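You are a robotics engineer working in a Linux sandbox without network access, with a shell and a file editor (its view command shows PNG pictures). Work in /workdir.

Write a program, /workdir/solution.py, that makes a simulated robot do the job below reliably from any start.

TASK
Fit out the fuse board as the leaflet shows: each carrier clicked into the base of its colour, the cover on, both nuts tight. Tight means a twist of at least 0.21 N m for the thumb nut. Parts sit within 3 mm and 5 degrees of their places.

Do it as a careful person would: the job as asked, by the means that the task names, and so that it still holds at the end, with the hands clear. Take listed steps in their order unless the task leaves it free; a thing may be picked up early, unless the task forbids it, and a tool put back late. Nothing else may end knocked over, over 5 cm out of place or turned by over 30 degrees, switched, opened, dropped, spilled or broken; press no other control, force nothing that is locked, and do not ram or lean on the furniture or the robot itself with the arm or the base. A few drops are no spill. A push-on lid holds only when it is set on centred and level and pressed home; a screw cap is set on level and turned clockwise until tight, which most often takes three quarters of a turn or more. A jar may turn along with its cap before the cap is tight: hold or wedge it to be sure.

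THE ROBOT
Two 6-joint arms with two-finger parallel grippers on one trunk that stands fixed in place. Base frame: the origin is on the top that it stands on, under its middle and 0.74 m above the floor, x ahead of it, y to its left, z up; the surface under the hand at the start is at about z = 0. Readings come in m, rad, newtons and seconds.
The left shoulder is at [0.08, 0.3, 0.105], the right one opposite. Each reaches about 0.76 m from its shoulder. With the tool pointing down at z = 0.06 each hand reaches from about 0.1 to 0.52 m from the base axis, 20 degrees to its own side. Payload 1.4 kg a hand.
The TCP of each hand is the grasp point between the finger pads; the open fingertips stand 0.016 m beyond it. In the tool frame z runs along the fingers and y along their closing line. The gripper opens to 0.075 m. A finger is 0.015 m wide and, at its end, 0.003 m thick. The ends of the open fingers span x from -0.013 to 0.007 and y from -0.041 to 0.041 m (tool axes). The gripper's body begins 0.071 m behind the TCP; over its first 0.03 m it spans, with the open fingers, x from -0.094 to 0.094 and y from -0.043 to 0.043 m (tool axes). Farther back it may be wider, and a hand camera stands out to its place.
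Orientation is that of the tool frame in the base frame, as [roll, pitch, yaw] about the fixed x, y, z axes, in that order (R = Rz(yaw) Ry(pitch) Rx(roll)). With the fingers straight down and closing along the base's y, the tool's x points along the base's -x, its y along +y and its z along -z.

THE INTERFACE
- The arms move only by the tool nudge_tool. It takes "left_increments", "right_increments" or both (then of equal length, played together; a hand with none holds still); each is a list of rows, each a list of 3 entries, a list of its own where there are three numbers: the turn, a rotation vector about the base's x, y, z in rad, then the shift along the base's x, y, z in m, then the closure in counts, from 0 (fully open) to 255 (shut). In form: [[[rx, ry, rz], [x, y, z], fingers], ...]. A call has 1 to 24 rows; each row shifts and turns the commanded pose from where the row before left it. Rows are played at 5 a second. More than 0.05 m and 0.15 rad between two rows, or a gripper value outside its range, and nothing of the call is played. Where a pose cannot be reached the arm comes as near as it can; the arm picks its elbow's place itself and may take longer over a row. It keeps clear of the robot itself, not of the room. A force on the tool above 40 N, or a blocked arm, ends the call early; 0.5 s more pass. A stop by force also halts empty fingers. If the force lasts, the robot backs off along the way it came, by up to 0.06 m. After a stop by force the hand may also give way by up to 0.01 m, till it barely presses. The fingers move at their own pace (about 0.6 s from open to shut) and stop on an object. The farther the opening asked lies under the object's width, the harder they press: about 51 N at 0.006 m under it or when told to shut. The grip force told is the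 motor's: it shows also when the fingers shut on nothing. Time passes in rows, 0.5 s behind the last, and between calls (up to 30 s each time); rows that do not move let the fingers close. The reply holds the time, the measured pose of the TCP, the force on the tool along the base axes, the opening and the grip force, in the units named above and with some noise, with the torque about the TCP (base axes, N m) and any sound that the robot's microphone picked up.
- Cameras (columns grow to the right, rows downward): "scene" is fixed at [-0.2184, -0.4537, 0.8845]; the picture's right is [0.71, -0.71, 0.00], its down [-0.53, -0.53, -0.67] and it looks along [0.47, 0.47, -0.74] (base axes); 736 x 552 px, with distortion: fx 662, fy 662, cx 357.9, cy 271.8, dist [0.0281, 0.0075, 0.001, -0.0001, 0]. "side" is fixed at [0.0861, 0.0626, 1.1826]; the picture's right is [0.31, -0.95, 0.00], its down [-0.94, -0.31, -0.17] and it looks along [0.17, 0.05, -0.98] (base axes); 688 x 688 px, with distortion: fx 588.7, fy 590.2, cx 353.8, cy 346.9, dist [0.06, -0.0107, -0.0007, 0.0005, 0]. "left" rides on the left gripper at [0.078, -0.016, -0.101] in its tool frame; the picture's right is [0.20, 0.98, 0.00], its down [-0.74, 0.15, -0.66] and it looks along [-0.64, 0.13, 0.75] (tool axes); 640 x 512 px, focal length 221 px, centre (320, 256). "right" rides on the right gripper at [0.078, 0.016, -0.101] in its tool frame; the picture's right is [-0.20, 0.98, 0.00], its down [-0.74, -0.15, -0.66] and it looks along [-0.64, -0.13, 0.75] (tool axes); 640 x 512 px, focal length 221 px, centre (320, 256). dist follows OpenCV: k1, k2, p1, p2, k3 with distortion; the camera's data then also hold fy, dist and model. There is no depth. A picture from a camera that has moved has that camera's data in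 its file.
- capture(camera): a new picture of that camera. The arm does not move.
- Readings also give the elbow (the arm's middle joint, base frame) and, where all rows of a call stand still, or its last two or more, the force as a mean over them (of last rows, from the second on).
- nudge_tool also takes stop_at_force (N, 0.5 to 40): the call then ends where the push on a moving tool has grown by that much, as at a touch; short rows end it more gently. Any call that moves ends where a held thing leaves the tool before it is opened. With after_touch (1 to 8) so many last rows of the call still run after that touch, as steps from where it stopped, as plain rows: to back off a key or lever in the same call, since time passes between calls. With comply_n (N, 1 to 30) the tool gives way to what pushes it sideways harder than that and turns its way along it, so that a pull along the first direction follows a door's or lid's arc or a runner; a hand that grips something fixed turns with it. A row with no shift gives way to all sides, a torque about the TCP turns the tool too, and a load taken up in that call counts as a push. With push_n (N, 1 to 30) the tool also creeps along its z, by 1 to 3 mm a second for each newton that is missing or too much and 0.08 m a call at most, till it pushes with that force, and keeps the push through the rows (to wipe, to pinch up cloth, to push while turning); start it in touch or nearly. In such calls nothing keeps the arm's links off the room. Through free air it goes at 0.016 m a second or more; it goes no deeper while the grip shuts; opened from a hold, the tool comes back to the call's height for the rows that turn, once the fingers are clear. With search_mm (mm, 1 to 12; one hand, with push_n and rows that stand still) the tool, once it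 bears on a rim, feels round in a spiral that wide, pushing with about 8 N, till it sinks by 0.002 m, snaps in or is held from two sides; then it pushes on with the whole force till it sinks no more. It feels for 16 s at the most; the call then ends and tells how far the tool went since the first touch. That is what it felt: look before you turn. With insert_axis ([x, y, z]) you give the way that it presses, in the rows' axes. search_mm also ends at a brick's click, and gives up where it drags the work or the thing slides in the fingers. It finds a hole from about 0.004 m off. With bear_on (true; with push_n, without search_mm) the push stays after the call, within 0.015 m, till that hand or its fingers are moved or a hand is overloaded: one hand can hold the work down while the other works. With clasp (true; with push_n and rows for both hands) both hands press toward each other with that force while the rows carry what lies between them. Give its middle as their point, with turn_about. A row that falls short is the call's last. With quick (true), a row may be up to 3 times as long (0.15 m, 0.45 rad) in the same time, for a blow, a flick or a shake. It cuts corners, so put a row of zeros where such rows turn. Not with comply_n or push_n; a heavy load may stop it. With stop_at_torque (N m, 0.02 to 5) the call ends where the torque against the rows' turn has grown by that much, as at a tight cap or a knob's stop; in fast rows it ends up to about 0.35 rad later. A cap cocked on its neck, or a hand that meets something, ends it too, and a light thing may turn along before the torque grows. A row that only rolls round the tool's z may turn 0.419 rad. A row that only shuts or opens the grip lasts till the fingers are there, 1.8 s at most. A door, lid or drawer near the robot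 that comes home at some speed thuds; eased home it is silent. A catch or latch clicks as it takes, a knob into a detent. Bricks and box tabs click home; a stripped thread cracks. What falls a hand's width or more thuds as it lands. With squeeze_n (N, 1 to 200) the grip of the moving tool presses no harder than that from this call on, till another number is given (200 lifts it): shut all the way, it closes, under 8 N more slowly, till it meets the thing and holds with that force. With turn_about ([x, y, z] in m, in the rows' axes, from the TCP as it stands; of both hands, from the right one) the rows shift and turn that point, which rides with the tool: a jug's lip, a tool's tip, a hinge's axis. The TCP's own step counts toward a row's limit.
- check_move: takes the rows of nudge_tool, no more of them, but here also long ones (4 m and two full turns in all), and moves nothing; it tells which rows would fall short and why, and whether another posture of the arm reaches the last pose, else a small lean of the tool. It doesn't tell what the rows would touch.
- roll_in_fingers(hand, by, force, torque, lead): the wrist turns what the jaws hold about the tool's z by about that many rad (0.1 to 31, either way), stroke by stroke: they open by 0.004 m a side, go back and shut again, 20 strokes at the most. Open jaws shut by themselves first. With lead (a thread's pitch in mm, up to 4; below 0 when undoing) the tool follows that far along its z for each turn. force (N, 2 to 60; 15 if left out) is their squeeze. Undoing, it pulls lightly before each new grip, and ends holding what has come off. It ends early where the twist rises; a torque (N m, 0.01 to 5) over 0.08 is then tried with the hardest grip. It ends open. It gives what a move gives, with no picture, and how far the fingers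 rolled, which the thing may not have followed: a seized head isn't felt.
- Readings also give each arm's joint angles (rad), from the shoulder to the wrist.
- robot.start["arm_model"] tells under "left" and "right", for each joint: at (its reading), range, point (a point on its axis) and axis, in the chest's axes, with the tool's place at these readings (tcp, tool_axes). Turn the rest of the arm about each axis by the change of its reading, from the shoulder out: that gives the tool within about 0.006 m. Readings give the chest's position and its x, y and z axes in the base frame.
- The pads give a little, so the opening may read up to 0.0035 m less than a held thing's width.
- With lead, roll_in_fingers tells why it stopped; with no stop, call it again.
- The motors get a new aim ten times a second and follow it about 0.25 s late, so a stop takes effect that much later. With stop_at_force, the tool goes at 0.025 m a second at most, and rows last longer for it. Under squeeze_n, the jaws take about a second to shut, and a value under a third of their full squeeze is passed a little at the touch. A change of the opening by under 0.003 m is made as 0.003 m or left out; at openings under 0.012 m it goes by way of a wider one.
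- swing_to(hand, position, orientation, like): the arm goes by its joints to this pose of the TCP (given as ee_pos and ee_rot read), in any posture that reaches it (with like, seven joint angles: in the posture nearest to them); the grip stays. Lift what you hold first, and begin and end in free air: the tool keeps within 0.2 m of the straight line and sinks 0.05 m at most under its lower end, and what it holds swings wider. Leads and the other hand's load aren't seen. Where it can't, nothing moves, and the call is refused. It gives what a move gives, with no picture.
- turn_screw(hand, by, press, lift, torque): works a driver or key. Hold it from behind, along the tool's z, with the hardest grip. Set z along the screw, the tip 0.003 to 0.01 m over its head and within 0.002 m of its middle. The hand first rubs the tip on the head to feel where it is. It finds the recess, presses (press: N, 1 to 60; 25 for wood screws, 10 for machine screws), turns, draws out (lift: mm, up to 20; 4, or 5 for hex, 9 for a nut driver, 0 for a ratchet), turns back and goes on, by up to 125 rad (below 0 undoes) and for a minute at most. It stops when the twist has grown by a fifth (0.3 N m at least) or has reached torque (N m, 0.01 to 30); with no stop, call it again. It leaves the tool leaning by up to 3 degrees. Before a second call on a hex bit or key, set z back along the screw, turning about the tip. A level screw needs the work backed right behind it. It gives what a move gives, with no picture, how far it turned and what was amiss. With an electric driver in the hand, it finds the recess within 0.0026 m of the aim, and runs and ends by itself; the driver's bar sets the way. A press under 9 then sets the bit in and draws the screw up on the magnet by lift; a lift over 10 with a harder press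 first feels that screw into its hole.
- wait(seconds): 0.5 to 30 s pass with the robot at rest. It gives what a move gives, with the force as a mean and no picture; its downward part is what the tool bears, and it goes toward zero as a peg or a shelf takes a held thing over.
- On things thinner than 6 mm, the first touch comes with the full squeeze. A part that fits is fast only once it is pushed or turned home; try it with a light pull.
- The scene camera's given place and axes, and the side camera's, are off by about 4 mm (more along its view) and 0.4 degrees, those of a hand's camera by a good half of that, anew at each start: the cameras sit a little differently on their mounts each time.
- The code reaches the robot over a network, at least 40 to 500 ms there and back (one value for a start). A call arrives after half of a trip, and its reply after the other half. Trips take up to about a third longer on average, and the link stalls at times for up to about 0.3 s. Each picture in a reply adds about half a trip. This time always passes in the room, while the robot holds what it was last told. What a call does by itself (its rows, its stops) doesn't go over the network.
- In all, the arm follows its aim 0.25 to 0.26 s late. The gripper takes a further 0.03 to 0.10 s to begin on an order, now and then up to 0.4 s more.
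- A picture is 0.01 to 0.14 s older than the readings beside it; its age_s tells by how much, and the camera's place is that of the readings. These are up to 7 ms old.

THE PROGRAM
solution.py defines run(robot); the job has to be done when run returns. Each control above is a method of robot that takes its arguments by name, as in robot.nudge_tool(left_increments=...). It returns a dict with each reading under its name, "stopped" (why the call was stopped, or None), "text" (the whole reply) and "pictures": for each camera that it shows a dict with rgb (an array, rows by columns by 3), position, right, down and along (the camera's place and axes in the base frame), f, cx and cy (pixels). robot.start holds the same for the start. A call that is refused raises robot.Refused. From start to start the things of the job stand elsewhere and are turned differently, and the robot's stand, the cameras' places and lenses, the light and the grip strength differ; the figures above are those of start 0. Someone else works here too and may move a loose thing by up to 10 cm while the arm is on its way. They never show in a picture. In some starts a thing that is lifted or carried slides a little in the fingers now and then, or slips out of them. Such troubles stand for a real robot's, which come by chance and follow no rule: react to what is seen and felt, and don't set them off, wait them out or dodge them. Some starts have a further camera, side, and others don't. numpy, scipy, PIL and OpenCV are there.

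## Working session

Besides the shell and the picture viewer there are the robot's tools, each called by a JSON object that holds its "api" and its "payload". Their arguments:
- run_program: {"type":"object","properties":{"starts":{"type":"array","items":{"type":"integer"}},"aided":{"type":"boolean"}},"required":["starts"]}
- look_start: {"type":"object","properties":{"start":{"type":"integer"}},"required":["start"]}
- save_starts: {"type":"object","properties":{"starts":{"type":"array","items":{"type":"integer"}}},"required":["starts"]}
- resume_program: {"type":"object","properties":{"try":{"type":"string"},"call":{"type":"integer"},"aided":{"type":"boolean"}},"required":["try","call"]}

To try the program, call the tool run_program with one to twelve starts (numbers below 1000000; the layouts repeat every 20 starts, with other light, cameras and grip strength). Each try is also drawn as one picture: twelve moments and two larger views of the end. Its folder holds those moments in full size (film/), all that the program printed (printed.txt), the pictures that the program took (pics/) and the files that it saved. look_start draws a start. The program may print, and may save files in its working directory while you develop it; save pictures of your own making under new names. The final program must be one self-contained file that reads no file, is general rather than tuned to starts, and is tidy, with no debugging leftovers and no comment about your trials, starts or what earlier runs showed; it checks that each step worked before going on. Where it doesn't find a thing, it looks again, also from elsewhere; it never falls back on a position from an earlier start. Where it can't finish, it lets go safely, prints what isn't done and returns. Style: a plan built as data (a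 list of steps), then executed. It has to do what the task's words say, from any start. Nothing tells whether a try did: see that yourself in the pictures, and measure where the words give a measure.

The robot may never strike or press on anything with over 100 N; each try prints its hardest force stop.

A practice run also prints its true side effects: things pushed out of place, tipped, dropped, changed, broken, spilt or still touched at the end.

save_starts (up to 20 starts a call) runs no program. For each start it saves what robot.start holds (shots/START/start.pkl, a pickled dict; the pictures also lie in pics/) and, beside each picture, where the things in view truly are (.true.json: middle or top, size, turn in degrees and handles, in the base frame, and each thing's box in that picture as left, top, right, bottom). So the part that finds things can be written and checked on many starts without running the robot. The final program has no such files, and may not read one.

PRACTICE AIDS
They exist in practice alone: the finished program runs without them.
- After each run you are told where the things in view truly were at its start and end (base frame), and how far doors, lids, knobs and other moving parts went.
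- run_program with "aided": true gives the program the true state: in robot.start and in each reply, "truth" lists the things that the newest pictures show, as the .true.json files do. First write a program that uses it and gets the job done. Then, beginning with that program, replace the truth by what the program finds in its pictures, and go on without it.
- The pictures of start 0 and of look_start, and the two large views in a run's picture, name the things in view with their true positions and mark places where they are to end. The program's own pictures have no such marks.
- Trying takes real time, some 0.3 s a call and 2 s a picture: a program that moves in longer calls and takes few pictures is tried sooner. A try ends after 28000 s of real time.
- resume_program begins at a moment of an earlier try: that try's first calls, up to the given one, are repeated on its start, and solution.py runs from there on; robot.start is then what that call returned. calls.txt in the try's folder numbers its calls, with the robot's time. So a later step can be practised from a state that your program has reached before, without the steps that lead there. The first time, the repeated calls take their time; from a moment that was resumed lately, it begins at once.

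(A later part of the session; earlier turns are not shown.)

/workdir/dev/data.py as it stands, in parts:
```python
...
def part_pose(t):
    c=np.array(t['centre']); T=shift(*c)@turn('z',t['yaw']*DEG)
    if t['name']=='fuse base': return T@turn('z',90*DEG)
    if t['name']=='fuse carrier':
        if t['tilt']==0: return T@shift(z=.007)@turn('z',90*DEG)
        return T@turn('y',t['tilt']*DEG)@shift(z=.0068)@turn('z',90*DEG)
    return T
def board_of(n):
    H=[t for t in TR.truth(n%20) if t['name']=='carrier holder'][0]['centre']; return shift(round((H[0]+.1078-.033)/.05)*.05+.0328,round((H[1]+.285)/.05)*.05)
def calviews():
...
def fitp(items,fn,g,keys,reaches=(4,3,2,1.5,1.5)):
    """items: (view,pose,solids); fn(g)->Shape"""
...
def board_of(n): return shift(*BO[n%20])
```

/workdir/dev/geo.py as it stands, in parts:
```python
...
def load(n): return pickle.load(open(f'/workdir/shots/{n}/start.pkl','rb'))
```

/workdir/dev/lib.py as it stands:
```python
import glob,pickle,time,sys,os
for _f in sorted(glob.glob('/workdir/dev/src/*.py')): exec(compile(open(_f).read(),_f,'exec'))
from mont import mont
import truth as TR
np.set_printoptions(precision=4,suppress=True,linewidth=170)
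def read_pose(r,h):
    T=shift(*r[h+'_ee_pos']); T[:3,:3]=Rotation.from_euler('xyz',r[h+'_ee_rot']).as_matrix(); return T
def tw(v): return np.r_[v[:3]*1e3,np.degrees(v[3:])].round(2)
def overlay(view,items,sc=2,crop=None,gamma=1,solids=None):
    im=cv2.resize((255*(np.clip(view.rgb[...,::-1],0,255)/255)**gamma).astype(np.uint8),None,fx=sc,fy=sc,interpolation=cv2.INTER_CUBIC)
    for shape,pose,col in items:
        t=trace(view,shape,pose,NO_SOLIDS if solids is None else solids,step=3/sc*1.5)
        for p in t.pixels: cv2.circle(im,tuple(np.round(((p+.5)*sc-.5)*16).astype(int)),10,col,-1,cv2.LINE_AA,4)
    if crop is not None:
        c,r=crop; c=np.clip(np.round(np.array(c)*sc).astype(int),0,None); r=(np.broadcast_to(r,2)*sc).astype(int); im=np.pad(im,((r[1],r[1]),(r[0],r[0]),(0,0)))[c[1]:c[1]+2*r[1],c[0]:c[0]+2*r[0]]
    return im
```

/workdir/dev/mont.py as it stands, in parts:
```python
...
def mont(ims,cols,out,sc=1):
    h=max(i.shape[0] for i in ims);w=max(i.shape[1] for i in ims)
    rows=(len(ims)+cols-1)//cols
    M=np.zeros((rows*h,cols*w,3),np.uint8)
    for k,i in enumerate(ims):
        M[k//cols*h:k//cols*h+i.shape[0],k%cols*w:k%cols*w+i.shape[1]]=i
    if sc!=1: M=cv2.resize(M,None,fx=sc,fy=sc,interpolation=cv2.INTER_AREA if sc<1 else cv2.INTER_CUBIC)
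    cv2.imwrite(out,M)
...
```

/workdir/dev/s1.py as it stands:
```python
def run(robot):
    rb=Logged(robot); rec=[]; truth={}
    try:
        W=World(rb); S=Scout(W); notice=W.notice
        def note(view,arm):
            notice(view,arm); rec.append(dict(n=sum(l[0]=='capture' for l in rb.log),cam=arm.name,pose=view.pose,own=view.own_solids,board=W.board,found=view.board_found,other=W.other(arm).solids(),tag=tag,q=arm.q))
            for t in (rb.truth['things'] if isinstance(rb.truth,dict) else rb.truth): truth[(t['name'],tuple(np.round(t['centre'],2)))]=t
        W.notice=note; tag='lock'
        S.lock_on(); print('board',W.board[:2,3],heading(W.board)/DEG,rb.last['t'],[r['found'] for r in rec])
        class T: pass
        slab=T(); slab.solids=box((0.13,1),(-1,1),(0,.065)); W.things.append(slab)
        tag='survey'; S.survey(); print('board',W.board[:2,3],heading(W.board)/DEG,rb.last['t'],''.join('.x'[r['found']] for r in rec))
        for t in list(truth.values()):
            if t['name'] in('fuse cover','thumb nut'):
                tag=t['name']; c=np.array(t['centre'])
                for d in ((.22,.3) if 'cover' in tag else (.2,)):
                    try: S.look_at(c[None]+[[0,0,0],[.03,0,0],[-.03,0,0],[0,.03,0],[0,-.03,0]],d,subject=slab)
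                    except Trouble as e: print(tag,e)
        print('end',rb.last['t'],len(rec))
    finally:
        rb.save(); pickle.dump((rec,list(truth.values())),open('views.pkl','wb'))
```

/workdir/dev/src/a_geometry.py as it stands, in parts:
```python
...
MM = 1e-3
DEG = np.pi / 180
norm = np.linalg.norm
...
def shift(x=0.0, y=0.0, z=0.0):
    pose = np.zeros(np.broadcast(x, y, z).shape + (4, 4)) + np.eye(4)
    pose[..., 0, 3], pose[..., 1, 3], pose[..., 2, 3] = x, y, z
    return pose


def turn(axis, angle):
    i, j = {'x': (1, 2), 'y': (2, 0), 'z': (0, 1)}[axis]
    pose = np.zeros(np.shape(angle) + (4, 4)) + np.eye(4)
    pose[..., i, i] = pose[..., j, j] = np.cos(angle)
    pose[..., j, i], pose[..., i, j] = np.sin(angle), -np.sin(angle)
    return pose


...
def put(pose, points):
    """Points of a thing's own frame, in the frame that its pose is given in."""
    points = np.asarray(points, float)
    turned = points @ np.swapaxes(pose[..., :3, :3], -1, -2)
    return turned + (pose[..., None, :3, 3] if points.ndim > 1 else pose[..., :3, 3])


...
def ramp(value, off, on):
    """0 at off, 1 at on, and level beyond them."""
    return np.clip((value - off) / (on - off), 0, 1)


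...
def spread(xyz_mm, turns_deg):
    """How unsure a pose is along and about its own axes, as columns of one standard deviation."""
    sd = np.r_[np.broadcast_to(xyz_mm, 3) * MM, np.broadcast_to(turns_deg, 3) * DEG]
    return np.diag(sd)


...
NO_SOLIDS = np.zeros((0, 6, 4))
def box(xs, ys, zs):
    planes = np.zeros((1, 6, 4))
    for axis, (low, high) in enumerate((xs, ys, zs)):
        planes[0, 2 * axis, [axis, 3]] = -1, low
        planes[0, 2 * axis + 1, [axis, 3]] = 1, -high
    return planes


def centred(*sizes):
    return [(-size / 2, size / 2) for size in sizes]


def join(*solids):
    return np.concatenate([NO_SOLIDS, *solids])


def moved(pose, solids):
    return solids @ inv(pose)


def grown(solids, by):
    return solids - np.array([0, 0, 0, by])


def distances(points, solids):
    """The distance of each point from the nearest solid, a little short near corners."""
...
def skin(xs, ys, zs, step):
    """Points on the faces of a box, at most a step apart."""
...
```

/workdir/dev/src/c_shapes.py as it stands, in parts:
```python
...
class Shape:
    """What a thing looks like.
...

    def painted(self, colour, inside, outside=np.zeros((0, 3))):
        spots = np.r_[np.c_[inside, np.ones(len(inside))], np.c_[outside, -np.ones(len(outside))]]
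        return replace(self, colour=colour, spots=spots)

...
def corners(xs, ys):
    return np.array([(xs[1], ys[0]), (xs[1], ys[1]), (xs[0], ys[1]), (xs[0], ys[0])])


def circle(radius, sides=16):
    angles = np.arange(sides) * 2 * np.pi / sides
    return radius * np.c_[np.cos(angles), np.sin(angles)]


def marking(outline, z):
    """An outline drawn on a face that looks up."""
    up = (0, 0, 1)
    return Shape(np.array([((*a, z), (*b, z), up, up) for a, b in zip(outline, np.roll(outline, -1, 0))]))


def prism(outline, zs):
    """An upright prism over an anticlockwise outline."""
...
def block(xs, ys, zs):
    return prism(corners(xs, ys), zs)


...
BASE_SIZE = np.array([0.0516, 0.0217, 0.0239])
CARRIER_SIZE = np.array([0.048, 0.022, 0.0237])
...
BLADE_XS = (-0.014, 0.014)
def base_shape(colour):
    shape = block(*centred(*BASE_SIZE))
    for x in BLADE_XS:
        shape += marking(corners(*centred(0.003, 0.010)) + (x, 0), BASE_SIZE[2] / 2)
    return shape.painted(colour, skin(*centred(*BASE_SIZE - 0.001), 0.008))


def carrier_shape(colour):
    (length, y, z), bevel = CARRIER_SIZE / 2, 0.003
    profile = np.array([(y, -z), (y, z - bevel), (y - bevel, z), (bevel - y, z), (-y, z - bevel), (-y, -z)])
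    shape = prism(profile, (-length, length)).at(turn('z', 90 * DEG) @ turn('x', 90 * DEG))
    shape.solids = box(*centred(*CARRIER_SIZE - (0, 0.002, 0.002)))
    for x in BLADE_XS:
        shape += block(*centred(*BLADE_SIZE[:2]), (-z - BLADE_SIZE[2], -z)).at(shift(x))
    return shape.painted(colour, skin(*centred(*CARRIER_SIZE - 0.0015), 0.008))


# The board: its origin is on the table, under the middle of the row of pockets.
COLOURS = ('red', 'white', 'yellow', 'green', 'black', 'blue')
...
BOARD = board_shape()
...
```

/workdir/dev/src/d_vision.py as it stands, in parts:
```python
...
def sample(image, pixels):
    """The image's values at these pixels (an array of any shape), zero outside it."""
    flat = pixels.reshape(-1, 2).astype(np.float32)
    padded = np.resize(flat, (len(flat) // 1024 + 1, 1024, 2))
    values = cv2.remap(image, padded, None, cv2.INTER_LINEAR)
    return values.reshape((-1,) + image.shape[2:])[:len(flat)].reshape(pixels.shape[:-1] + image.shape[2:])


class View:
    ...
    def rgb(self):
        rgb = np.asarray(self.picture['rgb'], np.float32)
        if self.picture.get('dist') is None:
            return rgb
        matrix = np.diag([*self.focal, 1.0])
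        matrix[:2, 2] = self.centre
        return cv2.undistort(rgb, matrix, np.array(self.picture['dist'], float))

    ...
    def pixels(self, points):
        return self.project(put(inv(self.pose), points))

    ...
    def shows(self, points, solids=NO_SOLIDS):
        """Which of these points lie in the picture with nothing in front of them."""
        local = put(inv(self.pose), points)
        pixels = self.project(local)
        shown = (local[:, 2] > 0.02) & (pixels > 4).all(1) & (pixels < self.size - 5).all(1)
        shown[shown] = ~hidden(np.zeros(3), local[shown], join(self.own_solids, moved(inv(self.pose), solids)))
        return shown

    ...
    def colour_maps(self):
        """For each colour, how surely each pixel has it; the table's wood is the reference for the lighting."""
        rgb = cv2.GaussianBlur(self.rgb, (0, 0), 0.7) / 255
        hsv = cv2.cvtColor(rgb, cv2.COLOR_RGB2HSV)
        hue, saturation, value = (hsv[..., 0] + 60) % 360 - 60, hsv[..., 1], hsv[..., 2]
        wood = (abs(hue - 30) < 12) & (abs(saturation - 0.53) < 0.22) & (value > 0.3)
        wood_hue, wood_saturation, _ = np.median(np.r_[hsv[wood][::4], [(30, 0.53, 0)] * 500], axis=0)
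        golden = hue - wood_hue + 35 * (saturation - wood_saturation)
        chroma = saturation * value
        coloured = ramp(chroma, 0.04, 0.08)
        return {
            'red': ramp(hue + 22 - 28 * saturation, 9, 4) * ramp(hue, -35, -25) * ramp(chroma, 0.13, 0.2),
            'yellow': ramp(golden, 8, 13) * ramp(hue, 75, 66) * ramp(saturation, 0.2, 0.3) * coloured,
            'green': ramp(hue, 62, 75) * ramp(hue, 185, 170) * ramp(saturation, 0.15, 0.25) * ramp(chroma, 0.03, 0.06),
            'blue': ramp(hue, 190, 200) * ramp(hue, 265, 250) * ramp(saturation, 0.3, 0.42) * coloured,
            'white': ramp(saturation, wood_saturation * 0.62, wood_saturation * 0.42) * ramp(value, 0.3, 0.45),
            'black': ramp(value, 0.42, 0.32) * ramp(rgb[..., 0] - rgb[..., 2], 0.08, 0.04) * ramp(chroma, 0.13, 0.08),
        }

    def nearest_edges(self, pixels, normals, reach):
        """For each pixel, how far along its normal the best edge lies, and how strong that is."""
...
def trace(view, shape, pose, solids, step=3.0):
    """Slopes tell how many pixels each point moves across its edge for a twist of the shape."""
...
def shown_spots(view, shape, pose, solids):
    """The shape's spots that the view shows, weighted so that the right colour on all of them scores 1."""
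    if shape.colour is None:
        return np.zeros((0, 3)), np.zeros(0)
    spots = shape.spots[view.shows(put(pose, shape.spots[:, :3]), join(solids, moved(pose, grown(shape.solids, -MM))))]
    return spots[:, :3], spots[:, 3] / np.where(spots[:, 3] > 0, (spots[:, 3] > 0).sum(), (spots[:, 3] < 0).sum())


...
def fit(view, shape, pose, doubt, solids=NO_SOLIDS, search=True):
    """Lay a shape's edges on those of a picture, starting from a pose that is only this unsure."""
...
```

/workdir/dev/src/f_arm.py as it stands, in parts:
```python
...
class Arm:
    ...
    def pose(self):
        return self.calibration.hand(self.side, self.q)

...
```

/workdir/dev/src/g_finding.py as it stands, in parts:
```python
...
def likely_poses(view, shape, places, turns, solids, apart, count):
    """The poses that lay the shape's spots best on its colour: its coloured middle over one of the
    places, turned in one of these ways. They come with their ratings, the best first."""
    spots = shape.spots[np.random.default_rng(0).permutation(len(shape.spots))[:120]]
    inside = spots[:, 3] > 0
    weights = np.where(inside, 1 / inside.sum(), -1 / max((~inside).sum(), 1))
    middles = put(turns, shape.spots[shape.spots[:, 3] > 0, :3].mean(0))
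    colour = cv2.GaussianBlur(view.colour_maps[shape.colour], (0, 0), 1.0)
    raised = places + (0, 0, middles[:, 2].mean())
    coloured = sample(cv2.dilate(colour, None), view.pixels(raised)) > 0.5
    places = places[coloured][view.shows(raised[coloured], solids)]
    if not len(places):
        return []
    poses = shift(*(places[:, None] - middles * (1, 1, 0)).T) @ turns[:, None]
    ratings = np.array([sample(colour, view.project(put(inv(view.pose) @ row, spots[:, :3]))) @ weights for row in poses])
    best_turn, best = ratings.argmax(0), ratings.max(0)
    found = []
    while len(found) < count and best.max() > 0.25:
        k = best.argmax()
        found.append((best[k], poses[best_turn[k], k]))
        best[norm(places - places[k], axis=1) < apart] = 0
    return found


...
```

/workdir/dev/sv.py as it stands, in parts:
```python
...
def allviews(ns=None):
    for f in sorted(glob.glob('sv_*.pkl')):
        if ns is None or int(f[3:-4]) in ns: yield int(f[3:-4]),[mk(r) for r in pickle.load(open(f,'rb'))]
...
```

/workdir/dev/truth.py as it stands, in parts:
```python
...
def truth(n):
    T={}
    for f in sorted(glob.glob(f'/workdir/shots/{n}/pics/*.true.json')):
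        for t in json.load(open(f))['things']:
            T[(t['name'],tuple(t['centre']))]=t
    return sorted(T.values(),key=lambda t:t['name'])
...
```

View /workdir/dev/o.png

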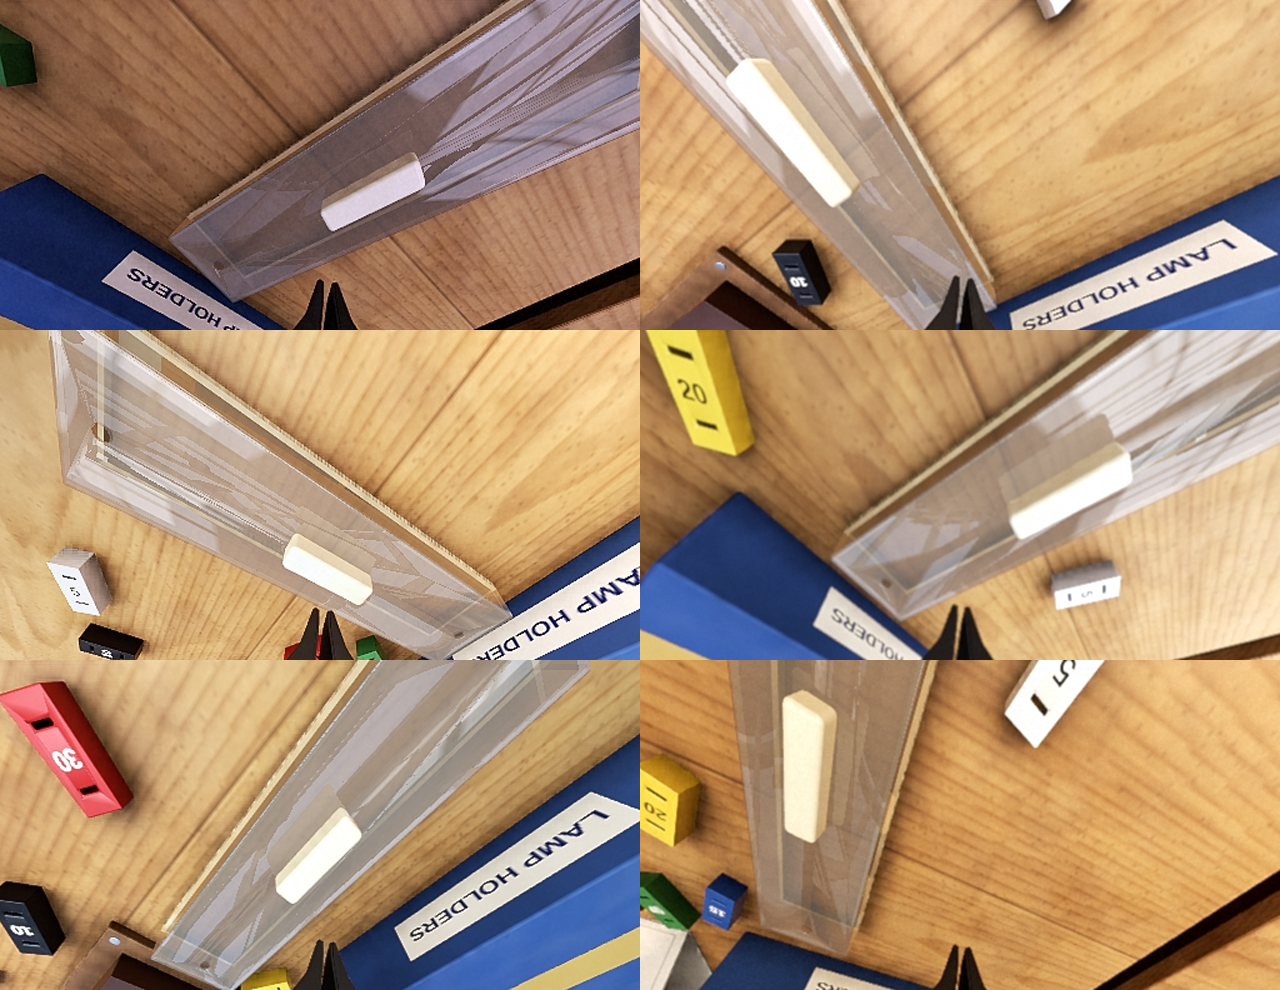

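```bash
cd /workdir/dev; cat > t_v.py <<'E'
exec(open('sv.py').read())
ALL=dict(allviews((100,102,103,105,106,107,108,113)))
def cover(g):
    s=block(*centred(g['hl'],g['hw']),(g['lid'],g['top']))+marking(corners(*centred(g['L'],g['W'])),g['lid'])
    r=block(*centred(g['RL'],g['RW']),(0,g['rim'])); r.edges=r.edges[[0,1,3,4,6,7,9,10]]; r.solids=box(*centred(g['L']-.004,g['W']-.004),(0,g['lid']-.001))
    s=s+r
    for x in (-1,1): s+=marking(circle(g['hr'],8)+(x*g['hx'],0),g['lid'])
    return s
def nut(g): return prism(circle(g['r'],16),(0,g['h']))+marking(circle(g['hr'],8),g['h'])
def holder(g):
    s=block(*centred(g['L'],g['W']),(0,g['h']))
    for x in (-1,0,1):
        for y in (-1,1): s+=marking(corners(*centred(g['sw'],g['sl']))+(x*g['px'],y*g['py']),g['h'])
    return s
ims=[]
for name,fn,g,keys,dmax in (('fuse cover',cover,dict(hl=.059,hw=.0155,lid=.047,top=.0635,L=.298,W=.072,RL=.3,RW=.074,rim=.004,hr=.004,hx=.132),'hl hw lid top L W RW rim hr hx',.36),('thumb nut',nut,dict(r=.015,h=.016,hr=.0035),'r h hr',.27),('carrier holder',holder,dict(L=.14,W=.15,h=.02,sw=.012,sl=.035,px=.046,py=.041),'L W sw sl px py',.36)):
  for rnd in range(2):
    items=[]
    for n,vs in ALL.items():
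      for t in TR.truth(n%20):
        if t['name']!=name: continue
        P=shift(*t['centre'][:2])@turn('z',t['yaw']*DEG)
        for v in vs:
            if norm(v.pose[:3,3]-P[:3,3])<dmax and v.shows(np.array([t['centre']]),v.screens)[0]:
                f=fit(v,fn(g),P,spread((4,4,1.5),(.4,.4,1.5)),v.screens)
                if f.support>.45: items.append((v,f.pose,v.screens,f.support,f.count))
    print(name,len(items),np.percentile([i[3] for i in items],[10,50,90]))
    g,(E,res,w)=fitp([i[:3] for i in items],fn,g,keys.split(),(3,2,1.5))
  items.sort(key=lambda i:norm(i[0].pose[:3,3]-i[1][:3,3]))
  for v,P,S,*_ in items[:1]+items[3:4]:
    r={'fuse cover':(130,80),'thumb nut':(43,27),'carrier holder':(130,80)}[name]
    ims.append(overlay(v,[(fn(g),P,(0,255,0))],sc=260/r[0],crop=(v.pixels(put(P,(0,0,.02))),r),solids=S)[:320,:516])
mont(ims,2,'o.png')
E
python t_v.py
```

```text
fuse cover 42 [0.551  0.6425 0.7975]
{'hl': 58.95, 'hw': 15.31, 'lid': 46.17, 'top': 63.51, 'L': 298.97, 'W': 72.98, 'RW': 73.44, 'rim': 2.66, 'hr': 4.33, 'hx': 131.66} med res 0.43 n 13339
fuse cover 42 [0.6669 0.7517 0.8117]
{'hl': 58.91, 'hw': 15.32, 'lid': 45.85, 'top': 63.56, 'L': 299.23, 'W': 73.09, 'RW': 72.94, 'rim': 1.27, 'hr': 4.32, 'hx': 131.75} med res 0.33 n 13325
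thumb nut 22 [0.6456 0.6996 0.7793]
{'r': 14.95, 'h': 15.87, 'hr': 4.46} med res 0.33 n 1077
thumb nut 22 [0.6586 0.7754 0.8663]
{'r': 14.89, 'h': 15.78, 'hr': 4.49} med res 0.26 n 1074
carrier holder 34 [0.8178 0.8773 0.9578]
{'L': 139.88, 'W': 149.54, 'sw': 12.18, 'sl': 35.1, 'px': 46.03, 'py': 41.06} med res 0.14 n 7881
carrier holder 34 [0.8231 0.8959 0.9579]
{'L': 139.86, 'W': 149.44, 'sw': 12.19, 'sl': 35.09, 'px': 46.03, 'py': 41.05} med res 0.13 n 7881
```

View /workdir/dev/o.png

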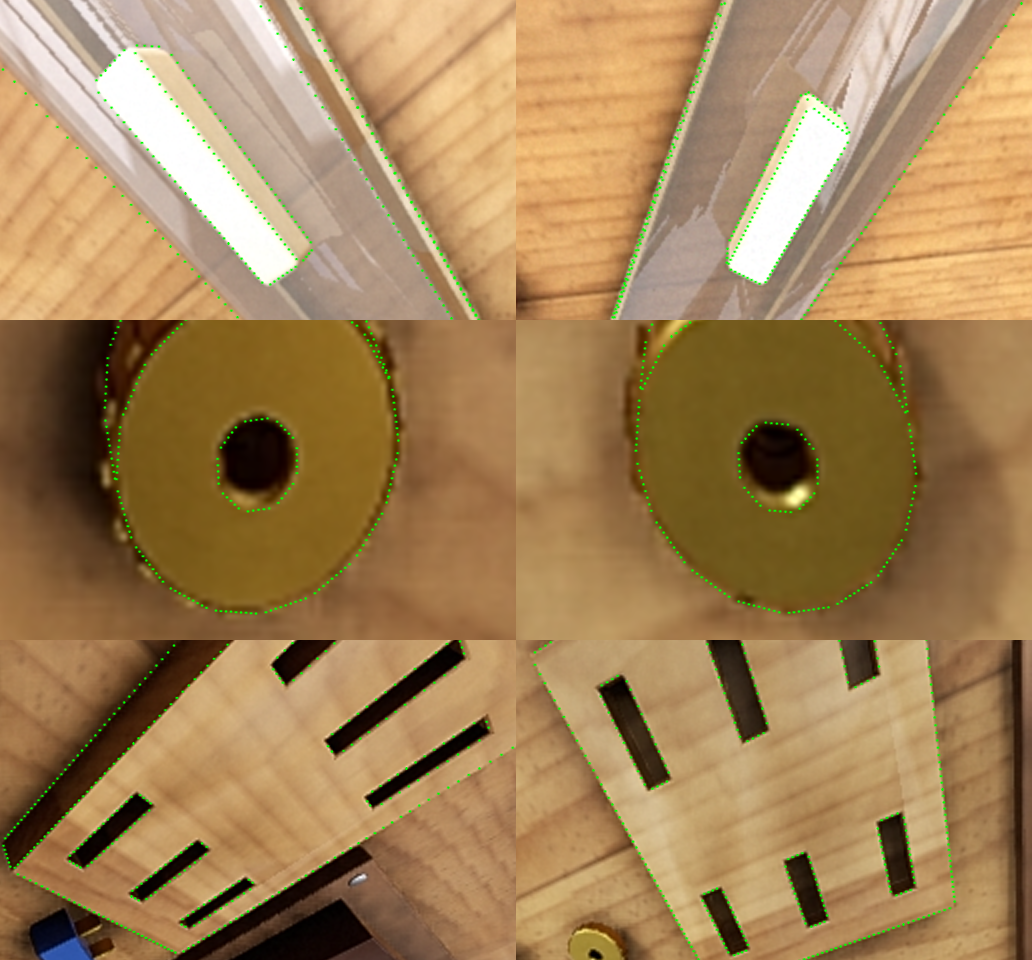

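```bash
cd /workdir/dev; python - <<'E'
def sub(f,a,b):
    s=open(f).read(); assert s.count(a)==1,(f,a,s.count(a)); open(f,'w').write(s.replace(a,b))
f='src/c_shapes.py'
sub(f,'''# The board: its origin''','''def body_shape(colour):
    """What a base and a carrier have in common."""
    size = np.array([0.0498, 0.0226, 0.0226])
    return block(*centred(*size)).painted(colour, skin(*centred(*size - 0.003), 0.008))


NUT_RADIUS = 0.015
NUT_HEIGHT = 0.016


def nut_shape(colour):
    top = NUT_HEIGHT / 2
    shape = prism(circle(NUT_RADIUS), (-top, top)) + marking(circle(0.004, 10), top)
    ring = np.r_[circle(0.008, 8), circle(0.012, 12)]
    return shape.painted(colour, np.c_[ring, np.full(len(ring), top)], np.array([(0, 0, top)]) + 0 * ring[:1, :1])


# The cover and the holder: the origin is under the middle, x runs along the cover.
COVER = (-0.1497, 0.1497), (-0.0366, 0.0366), (0, 0.046)
HANDLE = (-0.0295, 0.0295), (-0.0077, 0.0077), (0.046, 0.0636)
HOLE_X = 0.132


def cover_shape(colour):
    shape = block(*HANDLE) + marking(corners(*COVER[:2]), COVER[2][1])
    rim = block(*COVER[:2], (0, 0.002))
    shape += Shape(rim.edges[1::3], box(*COVER))
    for x in (-HOLE_X, HOLE_X):
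        shape += marking(circle(0.0043, 8) + (x, 0), COVER[2][1])
    top = HANDLE[2][1], HANDLE[2][1]
    around = skin(*np.add(HANDLE[:2], (-0.016, 0.016)), (0.055, 0.055), 0.008)
    beside = distances(around, box(*HANDLE)) > 0.012
    return shape.painted(colour, skin(*np.add(HANDLE[:2], (0.003, -0.003)), top, 0.005), around[beside])


def holder_shape(colour):
    shape, top = block(*centred(0.14, 0.1495), (0, 0.02)), 0.02
    slots = list(itertools.product((-0.046, 0, 0.046), (-0.041, 0.041)))
    for slot in slots:
        shape += marking(corners(*centred(0.0122, 0.035)) + slot, top)
    inside = [(x, y + along, top) for x, y in slots for along in (-0.012, 0, 0.012)]
    outside = [(x + across, y, top) for x, y in slots for across in (-0.016, 0.016)] + [(x, 0, top) for x, _ in slots]
    return shape.painted(colour, np.array(inside), np.array(outside))


# The board: its origin''')
sub(f,"np.array([(0, 0, top)]) + 0 * ring[:1, :1])","np.zeros((0, 3)))")
sub(f,", np.zeros((0, 3)))\n\n\n# The cover",")\n\n\n# The cover")
f='src/d_vision.py'
sub(f,"wood_hue, wood_saturation, _ =","wood_hue, wood_saturation, _ =")
sub(f,'''        return {
''','''        least = rgb.min(2)
        usual = [cv2.resize(cv2.medianBlur(np.uint8(255 * image[::4, ::4]), 25), tuple(self.size)) / np.float32(255)
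                 for image in (least, value)]
        return {
            'cream': ramp(least - usual[0], 0.08, 0.22) * ramp(saturation, 0.5, 0.4),
            'dark': ramp(value / (usual[1] + 0.01), 0.7, 0.45),
''')
E
cat > t_v.py <<'E'
exec(open('sv.py').read())
import collections
R=collections.defaultdict(list)
for n,vs in allviews():
  for t in TR.truth(n%20):
    nm=t['name']; P=shift(*t['centre'][:2])@turn('z',t['yaw']*DEG)
    if nm=='thumb nut': S=nut_shape('yellow'); P=P@shift(z=.008)
    elif nm=='fuse cover': S=cover_shape('cream')
    elif nm=='carrier holder': S=holder_shape('dark')
    else: continue
    for v in vs:
        d=norm(v.pose[:3,3]-P[:3,3])
        if d<.45 and v.shows(put(P,S.spots[:,:3]),v.screens).mean()>.9:
            f=fit(v,S,P,spread((4,4,1.5),(.4,.4,1.5 if nm!='thumb nut' else .1)),v.screens); R[nm].append((f.colour,f.support,f.count,n,d))
            if nm=='thumb nut' and f.colour<.6:
                px=v.pixels(put(f.pose,S.spots[:,:3])); c=np.median(sample(v.rgb,px),0)/255; w=np.median(sample(v.rgb,v.pixels(put(f.pose,np.c_[circle(.035),np.full(16,-.008)]))),0)/255
                print(n,'%.2f c%.2f s%.2f'%(d,f.colour,f.support),cv2.cvtColor(np.float32([[c,w]]),cv2.COLOR_RGB2HSV)[0].round(2).tolist().__str__()[:0],cv2.cvtColor(np.float32([[c,w]]),cv2.COLOR_RGB2HSV)[0].ravel().round(2))
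for k,r in R.items():
    r=np.array(r); print(k,len(r),'colour',np.percentile(r[:,0],[0,5,25,50]).round(2),'support',np.percentile(r[:,1],[0,5,25,50]).round(2),'count',np.percentile(r[:,2],[0,50]))
E
python t_v.py
```

```text
103 0.45 c0.53 s0.74  [35.52  0.7   0.59 31.25  0.52  0.76]
110 0.37 c0.45 s0.71  [26.06  0.95  0.26 30.55  0.65  0.46]
110 0.43 c0.52 s0.64  [30.26  0.93  0.36 30.86  0.62  0.59]
110 0.18 c0.23 s0.71  [27.4   0.92  0.32 30.05  0.63  0.53]
115 0.42 c0.53 s0.71  [34.48  0.81  0.58 33.18  0.55  0.95]
carrier holder 40 colour [0.83 0.97 1.   1.  ] support [0.81 0.83 0.86 0.9 ] count [156.  239.5]
fuse cover 53 colour [-0.01  0.53  0.83  0.9 ] support [0.26 0.63 0.68 0.77] count [171. 260.]
thumb nut 120 colour [0.23 0.66 0.98 1.  ] support [0.53 0.59 0.65 0.71] count [22. 31.]
```

```bash
cd /workdir/dev; python - <<'E'
def sub(f,a,b):
    s=open(f).read(); assert s.count(a)==1,(f,a,s.count(a)); open(f,'w').write(s.replace(a,b))
f='src/d_vision.py'
sub(f,'''            'green':''','''            'brass': ramp(golden, 4, 9) * ramp(hue, 75, 66) * ramp(saturation, 0.2, 0.3) * coloured,
            'green':''')
E
cat > t_v.py <<'E'
exec(open('sv.py').read())
import collections
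R=collections.defaultdict(list); bad=[]
FL=spread((2,2,1.2),(1,1,2))
for n,vs in allviews():
  T=[t for t in TR.truth(n%20) if t['name'] in('fuse base','fuse carrier')]
  for t in T:
    P=part_pose(t); kind=t['name'][5:]
    others=join(*[moved(part_pose(u),box(*centred(*CARRIER_SIZE))) for u in T if u is not t])
    seen=[v for v in vs if norm(v.pose[:3,3]-P[:3,3])<.42 and v.shows(put(P,skin(*centred(.06,.03,.03),.02)),join(v.screens,others,moved(board_of(n),BOARD.solids))).mean()>.9]
    if not seen: print('unseen',n,t); continue
    sp=put(P,skin(*centred(.04,.015,.015),.01)); col=max(COLOURS,key=lambda c:sum(sample(v.colour_maps[c],v.pixels(sp)).mean() for v in seen))
    SH={'base':base_shape(col),'carrier':carrier_shape(col)}; tot=collections.Counter()
    for v in seen:
        b=fit(v,body_shape(col),P,spread(3,2),v.screens); sc={}
        for k in SH:
            for r in range(4):
                f=fit(v,SH[k],b.pose@turn('x',r*90*DEG),FL,v.screens,search=False); sc[k,r]=f.count*(f.support-.5)
                if (k,r)==(kind,0): right=f
        tot.update(sc); m=sc[kind,0]-max(s for k,s in sc.items() if k!=(kind,0)); d=norm(v.pose[:3,3]-P[:3,3])
        R[kind,col].append((b.colour,b.support,right.support,m,d))
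        if m<0 and d<.3: bad.append((v,SH[kind],right.pose,max(sc,key=sc.get),m))
    m=tot[kind,0]-max(s for k,s in tot.items() if k!=(kind,0))
    if m<2: print(n,kind,col,len(seen),'total margin %.1f'%m,tot.most_common(1)[0][0])
for k,r in sorted(R.items()):
    r=np.array(r); c=r[:,4]<.3; print(k,len(r),'col',np.percentile(r[:,0],[0,5,50]).round(2),'body',np.percentile(r[:,1],[0,5,50]).round(2),'own',np.percentile(r[:,2],[0,5,50]).round(2),'right far %.2f near %.2f'%((r[~c,3]>0).mean(),(r[c,3]>0).mean()),'m',np.median(r[c,3]).round(1))
print([(b[1].colour,b[3],round(b[4],1)) for b in bad[:24]],len(bad))
mont([overlay(v,[(S,P,(255,0,255))],sc=2.2,crop=(v.pixels(P[:3,3]),(45,40)),gamma=.8) for v,S,P,*_ in bad[:24]],6,'o.png')
E
python t_v.py
```

```text
100 carrier black 4 total margin 0.3 ('carrier', 0)
103 carrier black 4 total margin 0.5 ('carrier', 0)
105 base white 4 total margin -7.6 ('base', 2)
unseen 105 {'name': 'fuse carrier', 'centre': [0.391, -0.19, 0.015], 'size': [0.022, 0.048, 0.037], 'yaw': -92.0, 'tilt': 105, 'foot_top_z': [-0.001, 0.03], 'box': [454, 342, 479, 367]}
106 base black 4 total margin 1.9 ('base', 0)
107 carrier green 7 total margin -1.3 ('base', 1)
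107 carrier black 1 total margin -0.2 ('base', 0)
110 base white 1 total margin 0.2 ('base', 0)
110 base black 1 total margin -0.3 ('base', 2)
110 carrier red 2 total margin -3.6 ('base', 0)
110 carrier white 1 total margin 0.2 ('carrier', 0)
110 carrier green 5 total margin -19.6 ('base', 1)
113 carrier white 6 total margin -89.3 ('carrier', 2)
115 carrier white 1 total margin -3.2 ('base', 2)
('base', 'black') 47 col [0. 0. 0.] body [0.61 0.73 0.85] own [0.74 0.8  0.89] right far 0.81 near 0.90 m 2.9
('base', 'blue') 46 col [0. 0. 0.] body [0.64 0.71 0.87] own [0.78 0.81 0.91] right far 0.97 near 1.00 m 4.6
('base', 'green') 45 col [0. 0. 0.] body [0.64 0.73 0.88] own [0.77 0.86 0.91] right far 1.00 near 1.00 m 4.1
('base', 'red') 48 col [0. 0. 0.] body [0.71 0.75 0.84] own [0.8  0.84 0.9 ] right far 1.00 near 1.00 m 4.3
('base', 'white') 46 col [0. 0. 0.] body [0.59 0.74 0.89] own [0.57 0.66 0.89] right far 0.91 near 0.86 m 4.1
('base', 'yellow') 55 col [0. 0. 0.] body [0.72 0.74 0.85] own [0.72 0.81 0.89] right far 0.98 near 1.00 m 4.7
('carrier', 'black') 37 col [0. 0. 0.] body [0.66 0.68 0.81] own [0.58 0.65 0.79] right far 0.86 near 0.62 m 6.2
('carrier', 'blue') 38 col [0. 0. 0.] body [0.57 0.69 0.82] own [0.63 0.71 0.79] right far 0.90 near 0.89 m 9.7
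('carrier', 'green') 51 col [0. 0. 0.] body [0.31 0.39 0.79] own [0.28 0.44 0.76] right far 0.65 near 0.70 m 8.3
('carrier', 'red') 45 col [0. 0. 0.] body [0.64 0.67 0.8 ] own [0.63 0.66 0.8 ] right far 0.80 near 0.90 m 8.0
('carrier', 'white') 44 col [0. 0. 0.] body [0.61 0.65 0.79] own [0.52 0.54 0.76] right far 0.81 near 0.67 m 4.6
('carrier', 'yellow') 55 col [0. 0. 0.] body [0.62 0.66 0.82] own [0.67 0.7  0.79] right far 0.90 near 1.00 m 8.7
[('black', ('base', 2), np.float64(-0.2)), ('black', ('base', 2), np.float64(-0.0)), ('white', ('base', 1), np.float64(-0.4)), ('blue', ('base', 3), np.float64(-1.8)), ('white', ('base', 2), np.float64(-2.5)), ('green', ('base', 1), np.float64(-3.2)), ('green', ('carrier', 2), np.float64(-2.5)), ('green', ('base', 1), np.float64(-1.3)), ('green', ('carrier', 2), np.float64(-7.1)), ('black', ('base', 0), np.float64(-0.2)), ('black', ('base', 1), np.float64(-0.2)), ('green', ('base', 1), np.float64(-10.2)), ('green', ('base', 1), np.float64(-13.1)), ('white', ('carrier', 2), np.float64(-17.4)), ('white', ('carrier', 2), np.float64(-17.3)), ('white', ('carrier', 2), np.float64(-16.9)), ('red', ('base', 1), np.float64(-5.4)), ('white', ('base', 2), np.float64(-3.2))] 18
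```

View /workdir/dev/o.png

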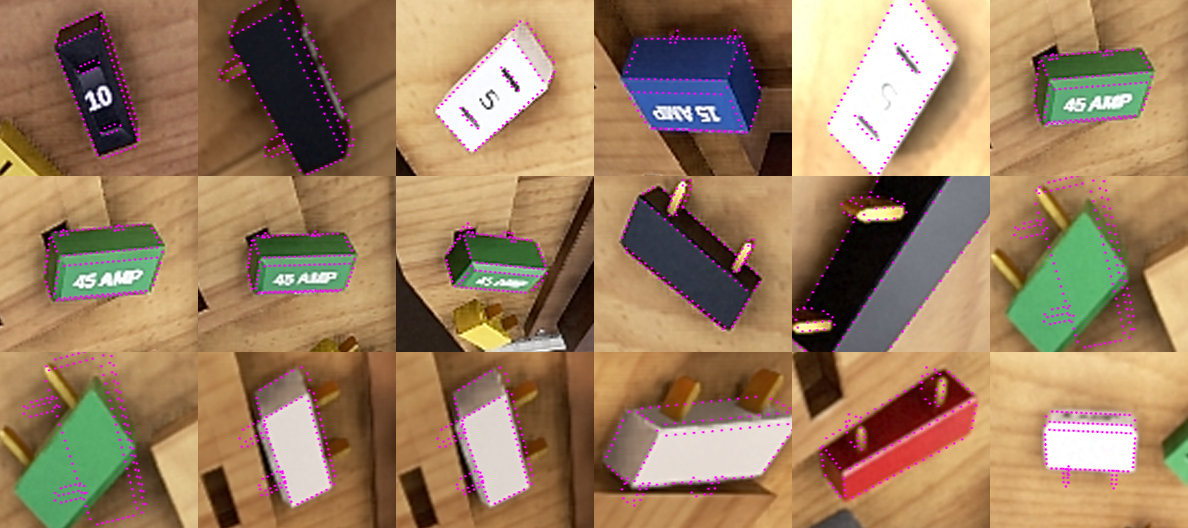

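```bash
cd /workdir/dev; sed -i 's/skin(\*centred(\*size - 0.003), 0.008)/skin(*centred(*size - 0.0015), 0.008)/' src/c_shapes.py; cat > t_v.py <<'E'
exec(open('sv.py').read())
import collections
R=collections.defaultdict(list); bad=[]
FL=spread((2,2,1.2),(1,1,2))
zb=BASE_SIZE[2]/2; zc=CARRIER_SIZE[2]/2
MARKS={'base':np.array([(x,y,zb) for x in (-.014,-.003,0,.003,.014) for y in (-.003,0,.003)]),
 'carrier':np.array([(x,0,zc) for x in np.linspace(-.015,.015,9)]+[(x,y,-zc-z) for x in BLADE_XS for y in (-.0049,.0049) for z in (.002,.005,.008,.011)])}
BODY=body_shape('red')
def busy(v):
    if not hasattr(v,'bz'):
        s=cv2.GaussianBlur(np.log(v.rgb+25),(0,0),.8); k=np.ones((5,5),np.uint8); v.bz=ramp(norm(cv2.dilate(s,k)-cv2.erode(s,k),axis=2),LO,HI)
    return v.bz
LO,HI=.2,.5
def ev(v,k,P,outline):
    p=put(P,MARKS[k]); p=p[v.shows(p,join(v.screens,moved(P,grown(BODY.solids,-.0005))))]; px=v.pixels(p)
    px=px[norm(px[:,None]-outline,axis=2).min(1,initial=9)>3.5]
    return (sample(busy(v),px)-.4).sum() if len(px) else 0
for n,vs in allviews():
  T=[t for t in TR.truth(n%20) if t['name'] in('fuse base','fuse carrier')]
  for t in T:
    P=part_pose(t); kind=t['name'][5:]
    if (n,round(t['yaw'])) in((110,76),): continue
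    if (n,round(t['yaw']))==(113,107): P=P@turn('x',np.pi)
    others=join(*[moved(part_pose(u),box(*centred(*CARRIER_SIZE))) for u in T if u is not t])
    seen=[v for v in vs if norm(v.pose[:3,3]-P[:3,3])<.42 and v.shows(put(P,skin(*centred(.06,.03,.03),.02)),join(v.screens,others,moved(board_of(n),BOARD.solids))).mean()>.9]
    if not seen: continue
    sp=put(P,skin(*centred(.04,.015,.015),.01)); col=max(COLOURS,key=lambda c:sum(sample(v.colour_maps[c],v.pixels(sp)).mean() for v in seen))
    SH={'base':base_shape(col),'carrier':carrier_shape(col)}; tot=collections.Counter()
    for v in seen:
        b=fit(v,body_shape(col),P,spread(3,2),v.screens); ol=trace(v,BODY,b.pose,NO_SOLIDS,1.5).pixels
        sc={(k,r):ev(v,k,b.pose@turn('x',r*90*DEG),ol) for k in SH for r in range(4)}
        tot.update(sc); m=sc[kind,0]-max(s for k,s in sc.items() if k!=(kind,0)); d=norm(v.pose[:3,3]-P[:3,3])
        R[kind,col].append((b.colour,b.support,0,m,d))
        if m<0.5 and d<.3 or b.colour<.5: bad.append((v,SH[kind],b.pose,max(sc,key=sc.get),m,b.colour))
    m=tot[kind,0]-max(s for k,s in tot.items() if k!=(kind,0))
    if m<2: print(n,kind,col,len(seen),'total margin %.1f'%m,tot.most_common(1)[0][0])
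for k,r in sorted(R.items()):
    r=np.array(r); c=r[:,4]<.3; print(k,len(r),'col',np.percentile(r[:,0],[0,5,50]).round(2),'body',np.percentile(r[:,1],[0,5,50]).round(2),'right far %.2f near %.2f'%((r[~c,3]>0).mean(),(r[c,3]>0).mean()),'m',np.median(r[c,3]).round(1))
print(' '.join('%s%d/%.0f/%.1f'%(b[3][0][0],b[3][1],b[4],b[5]) for b in bad[:30]),len(bad))
mont([overlay(v,[(S,P,(255,0,255))],sc=2.2,crop=(v.pixels(P[:3,3]),(40,35)),gamma=.8) for v,S,P,*_ in bad[:30]],6,'o.png')
E
python t_v.py
```

```text
100 carrier blue 2 total margin -0.8 ('base', 2)
102 carrier blue 3 total margin -3.0 ('base', 2)
103 carrier red 9 total margin 0.6 ('carrier', 0)
103 carrier black 4 total margin -6.0 ('base', 0)
103 carrier blue 5 total margin -12.9 ('base', 0)
105 base white 4 total margin -20.1 ('carrier', 1)
105 base green 5 total margin 1.9 ('base', 0)
105 base black 3 total margin 1.0 ('base', 0)
105 carrier yellow 4 total margin -7.7 ('base', 2)
106 base white 7 total margin -23.6 ('base', 3)
106 carrier blue 4 total margin 0.1 ('carrier', 0)
107 carrier white 5 total margin -6.8 ('base', 2)
107 carrier green 7 total margin -24.0 ('base', 0)
108 carrier white 3 total margin -1.3 ('carrier', 2)
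110 base white 1 total margin -0.7 ('carrier', 0)
110 base black 1 total margin -1.8 ('carrier', 0)
110 carrier red 2 total margin 0.9 ('carrier', 0)
110 carrier blue 3 total margin -0.0 ('carrier', 2)
113 carrier red 3 total margin 1.2 ('carrier', 0)
113 carrier blue 4 total margin 1.6 ('carrier', 0)
115 carrier white 1 total margin 1.5 ('carrier', 0)
115 carrier green 1 total margin -1.2 ('base', 2)
('base', 'black') 47 col [0.2  0.21 0.47] body [0.72 0.73 0.85] right far 0.92 near 0.80 m 2.5
('base', 'blue') 46 col [0.09 0.4  0.61] body [0.68 0.73 0.87] right far 0.80 near 0.83 m 2.7
('base', 'green') 45 col [0.4  0.61 0.76] body [0.65 0.75 0.88] right far 0.97 near 0.91 m 3.8
('base', 'red') 48 col [0.25 0.38 0.59] body [0.63 0.75 0.84] right far 0.97 near 0.92 m 3.0
('base', 'white') 46 col [0.56 0.59 0.88] body [0.6  0.75 0.89] right far 0.62 near 0.86 m 3.8
('base', 'yellow') 55 col [0.7  0.86 0.97] body [0.72 0.74 0.85] right far 0.95 near 1.00 m 4.4
('carrier', 'black') 37 col [0.25 0.36 0.46] body [0.64 0.67 0.81] right far 0.62 near 0.88 m 3.3
('carrier', 'blue') 38 col [0.45 0.47 0.62] body [0.63 0.66 0.82] right far 0.24 near 0.56 m 1.6
('carrier', 'green') 46 col [0.59 0.6  0.74] body [0.65 0.66 0.82] right far 0.50 near 0.56 m 0.3
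('carrier', 'red') 45 col [0.45 0.52 0.61] body [0.64 0.68 0.82] right far 0.46 near 0.90 m 2.7
('carrier', 'white') 44 col [0.52 0.55 0.79] body [0.6  0.62 0.78] right far 0.56 near 0.92 m 2.8
('carrier', 'yellow') 55 col [0.81 0.86 0.95] body [0.64 0.66 0.82] right far 0.50 near 0.69 m 3.2
b0/2/0.3 b0/0/0.6 c2/-1/1.0 c2/-1/1.0 c2/-0/0.7 b0/3/0.4 b0/3/0.3 b0/0/0.5 b0/4/0.5 b0/2/0.3 b0/2/0.5 b0/-4/0.5 c0/0/1.0 c0/0/0.9 c0/0/0.8 b2/-1/0.8 c0/4/0.5 c0/4/0.4 b2/-1/0.7 b2/-1/0.7 b0/3/0.3 b0/4/0.3 b0/4/0.3 b0/4/0.3 b0/0/0.4 c0/0/0.5 b2/-4/0.8 c0/0/0.4 b0/-4/0.4 c0/1/0.3 107
```

```bash
cd /workdir/dev; python - <<'E'
def sub(f,a,b):
    s=open(f).read(); assert s.count(a)==1,(f,a,s.count(a)); open(f,'w').write(s.replace(a,b))
f='src/c_shapes.py'
sub(f,"skin(*centred(*size - 0.0015), 0.008)","skin(*centred(*size - 0.006), 0.009)")
sub(f,"skin(*centred(*BASE_SIZE - 0.001), 0.008)","skin(*centred(*BASE_SIZE - 0.006), 0.009)")
sub(f,"skin(*centred(*CARRIER_SIZE - 0.0015), 0.008)","skin(*centred(*CARRIER_SIZE - 0.006), 0.009)")
sub('src/d_vision.py',"join(solids, moved(pose, grown(shape.solids, -MM))))]","solids)]")
E
cat > t_v.py <<'E'
exec(open('sv.py').read())
import collections
FL=spread((2,2,1.2),(1,1,2)); D=[]
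for n,vs in allviews():
  T=[t for t in TR.truth(n%20) if t['name'] in('fuse base','fuse carrier')]
  for t in T:
    P=part_pose(t); kind=t['name'][5:]
    if (n,round(t['yaw'])) in((110,76),): continue
    if (n,round(t['yaw']))==(113,107): P=P@turn('x',np.pi)
    others=join(*[moved(part_pose(u),box(*centred(*CARRIER_SIZE))) for u in T if u is not t])
    seen=[v for v in vs if norm(v.pose[:3,3]-P[:3,3])<.42 and v.shows(put(P,skin(*centred(.06,.03,.03),.02)),join(v.screens,others,moved(board_of(n),BOARD.solids))).mean()>.9]
    if not seen: continue
    sp=put(P,skin(*centred(.04,.015,.015),.01)); col=max(COLOURS,key=lambda c:sum(sample(v.colour_maps[c],v.pixels(sp)).mean() for v in seen))
    SH={'base':base_shape(col),'carrier':carrier_shape(col)}; rows=[]
    for v in seen:
        b=fit(v,body_shape(col),P,spread(3,2),v.screens); H={}
        for k in SH:
          for r in range(4):
            f=fit(v,SH[k],b.pose@turn('x',r*90*DEG),FL,v.screens,search=False); e=trace(v,SH[k],f.pose,v.screens); off,st=v.nearest_edges(e.pixels,e.normals,1.5)
            H[k,r]=(e.edge,off,st)
        rows.append((norm(v.pose[:3,3]-P[:3,3]),b.colour,H))
    D.append((n,kind,col,rows))
pickle.dump(D,open('hyp.pkl','wb'))
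for c in COLOURS: print(c,np.percentile([r[1] for d in D if d[2]==c for r in d[3]],[0,2,10,50]).round(2))
E
python t_v.py; cat > t_w.py <<'E'
exec(open('lib.py').read())
D=pickle.load(open('hyp.pkl','rb')); NB={'base':12,'carrier':18}
E=carrier_shape('red').edges; bev=np.array([.5<e[2]@e[3]<.8 for e in E])
def score(k,h,wb,wv,th,thb,S,wt):
    e,off,st=h; s=np.clip(st/S,0,1)*np.exp(-off**2); tell=e>=NB[k]; v=bev[e] if k=='carrier' else np.zeros(len(e),bool)
    return wt[k]*(s[tell]-th).sum()+wb*(s[~tell&~v]-thb).sum()+wv*(s[v]-thb).sum()
out=[]
for wb,wv,th,thb,S,wbase in itertools.product((0,.3,1),(0,.3),(.2,.35,.5),(.5,.75),(.15,.25),(1,2)):
    M=[];M1=[]
    for n,kind,col,rows in D:
        sc=np.array([[score(k,h,wb,wv,th,thb,S,{'base':wbase,'carrier':1}) for (k,r),h in H.items()] for d,c,H in rows]); i=0 if kind=='base' else 4
        f=lambda s:s[i]-np.delete(s,i).max()
        M.append(f(sc.sum(0))); M1+=[f(s) for s,r in zip(sc,rows) if r[0]<.3]
    M=np.array(M); out.append(((M>0).mean()+np.mean(np.array(M1)>0),(wb,wv,th,thb,S,wbase),np.sort(M)[:6].round(1),np.median(M).round(1),np.sort(M1)[:5].round(1),[D[i][:3] for i in np.argsort(M)[:3]]))
for o in sorted(out,key=lambda o:-o[0])[:6]: print('%.3f'%o[0],*o[1:])
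E
python t_w.py
```

```text
red [0.62 0.74 0.82 0.92]
white [0.6  0.67 0.77 0.97]
yellow [0.75 0.92 0.99 1.  ]
green [0.42 0.85 0.89 0.94]
black [0.54 0.55 0.62 0.83]
blue [0.18 0.76 0.81 0.92]
1.945 (0, 0.3, 0.35, 0.5, 0.15, 2) [-5.3 -3.7 -1.9  0.1  1.1  1.1] 22.8 [-6.6 -6.5 -3.7 -2.8  1. ] [(100, 'base', 'black'), (115, 'carrier', 'white'), (110, 'base', 'black')]
1.936 (0, 0.3, 0.5, 0.5, 0.25, 2) [-9.7 -5.3 -3.  -1.1 -0.6  1.5] 20.1 [-5.9 -5.3 -3.5  0.1  0.7] [(105, 'base', 'white'), (115, 'carrier', 'white'), (106, 'base', 'black')]
1.932 (0.3, 0.3, 0.35, 0.5, 0.25, 1) [-13.5  -2.3   0.5   0.8   1.    1. ] 21.4 [-8.9 -4.8 -3.9 -2.3 -1.6] [(107, 'carrier', 'green'), (115, 'carrier', 'white'), (110, 'base', 'black')]
1.929 (0, 0.3, 0.35, 0.5, 0.25, 2) [-5.8 -1.  -0.8 -0.2  1.   1.5] 25.4 [-6.2 -5.9 -5.8 -2.5 -0.2] [(115, 'carrier', 'white'), (110, 'base', 'black'), (107, 'carrier', 'green')]
1.928 (0, 0.3, 0.5, 0.5, 0.15, 2) [-7.5 -4.4 -3.3 -3.3 -1.9  1.2] 18.6 [-6.5 -3.9 -3.3 -0.   0.3] [(105, 'base', 'white'), (106, 'base', 'black'), (115, 'carrier', 'white')]
1.921 (0, 0.3, 0.5, 0.75, 0.15, 1) [-4.2 -3.7 -0.9 -0.8 -0.3  0.1] 13.4 [-6.  -5.4 -4.2 -1.6 -0.9] [(115, 'carrier', 'white'), (105, 'base', 'white'), (103, 'carrier', 'green')]
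```

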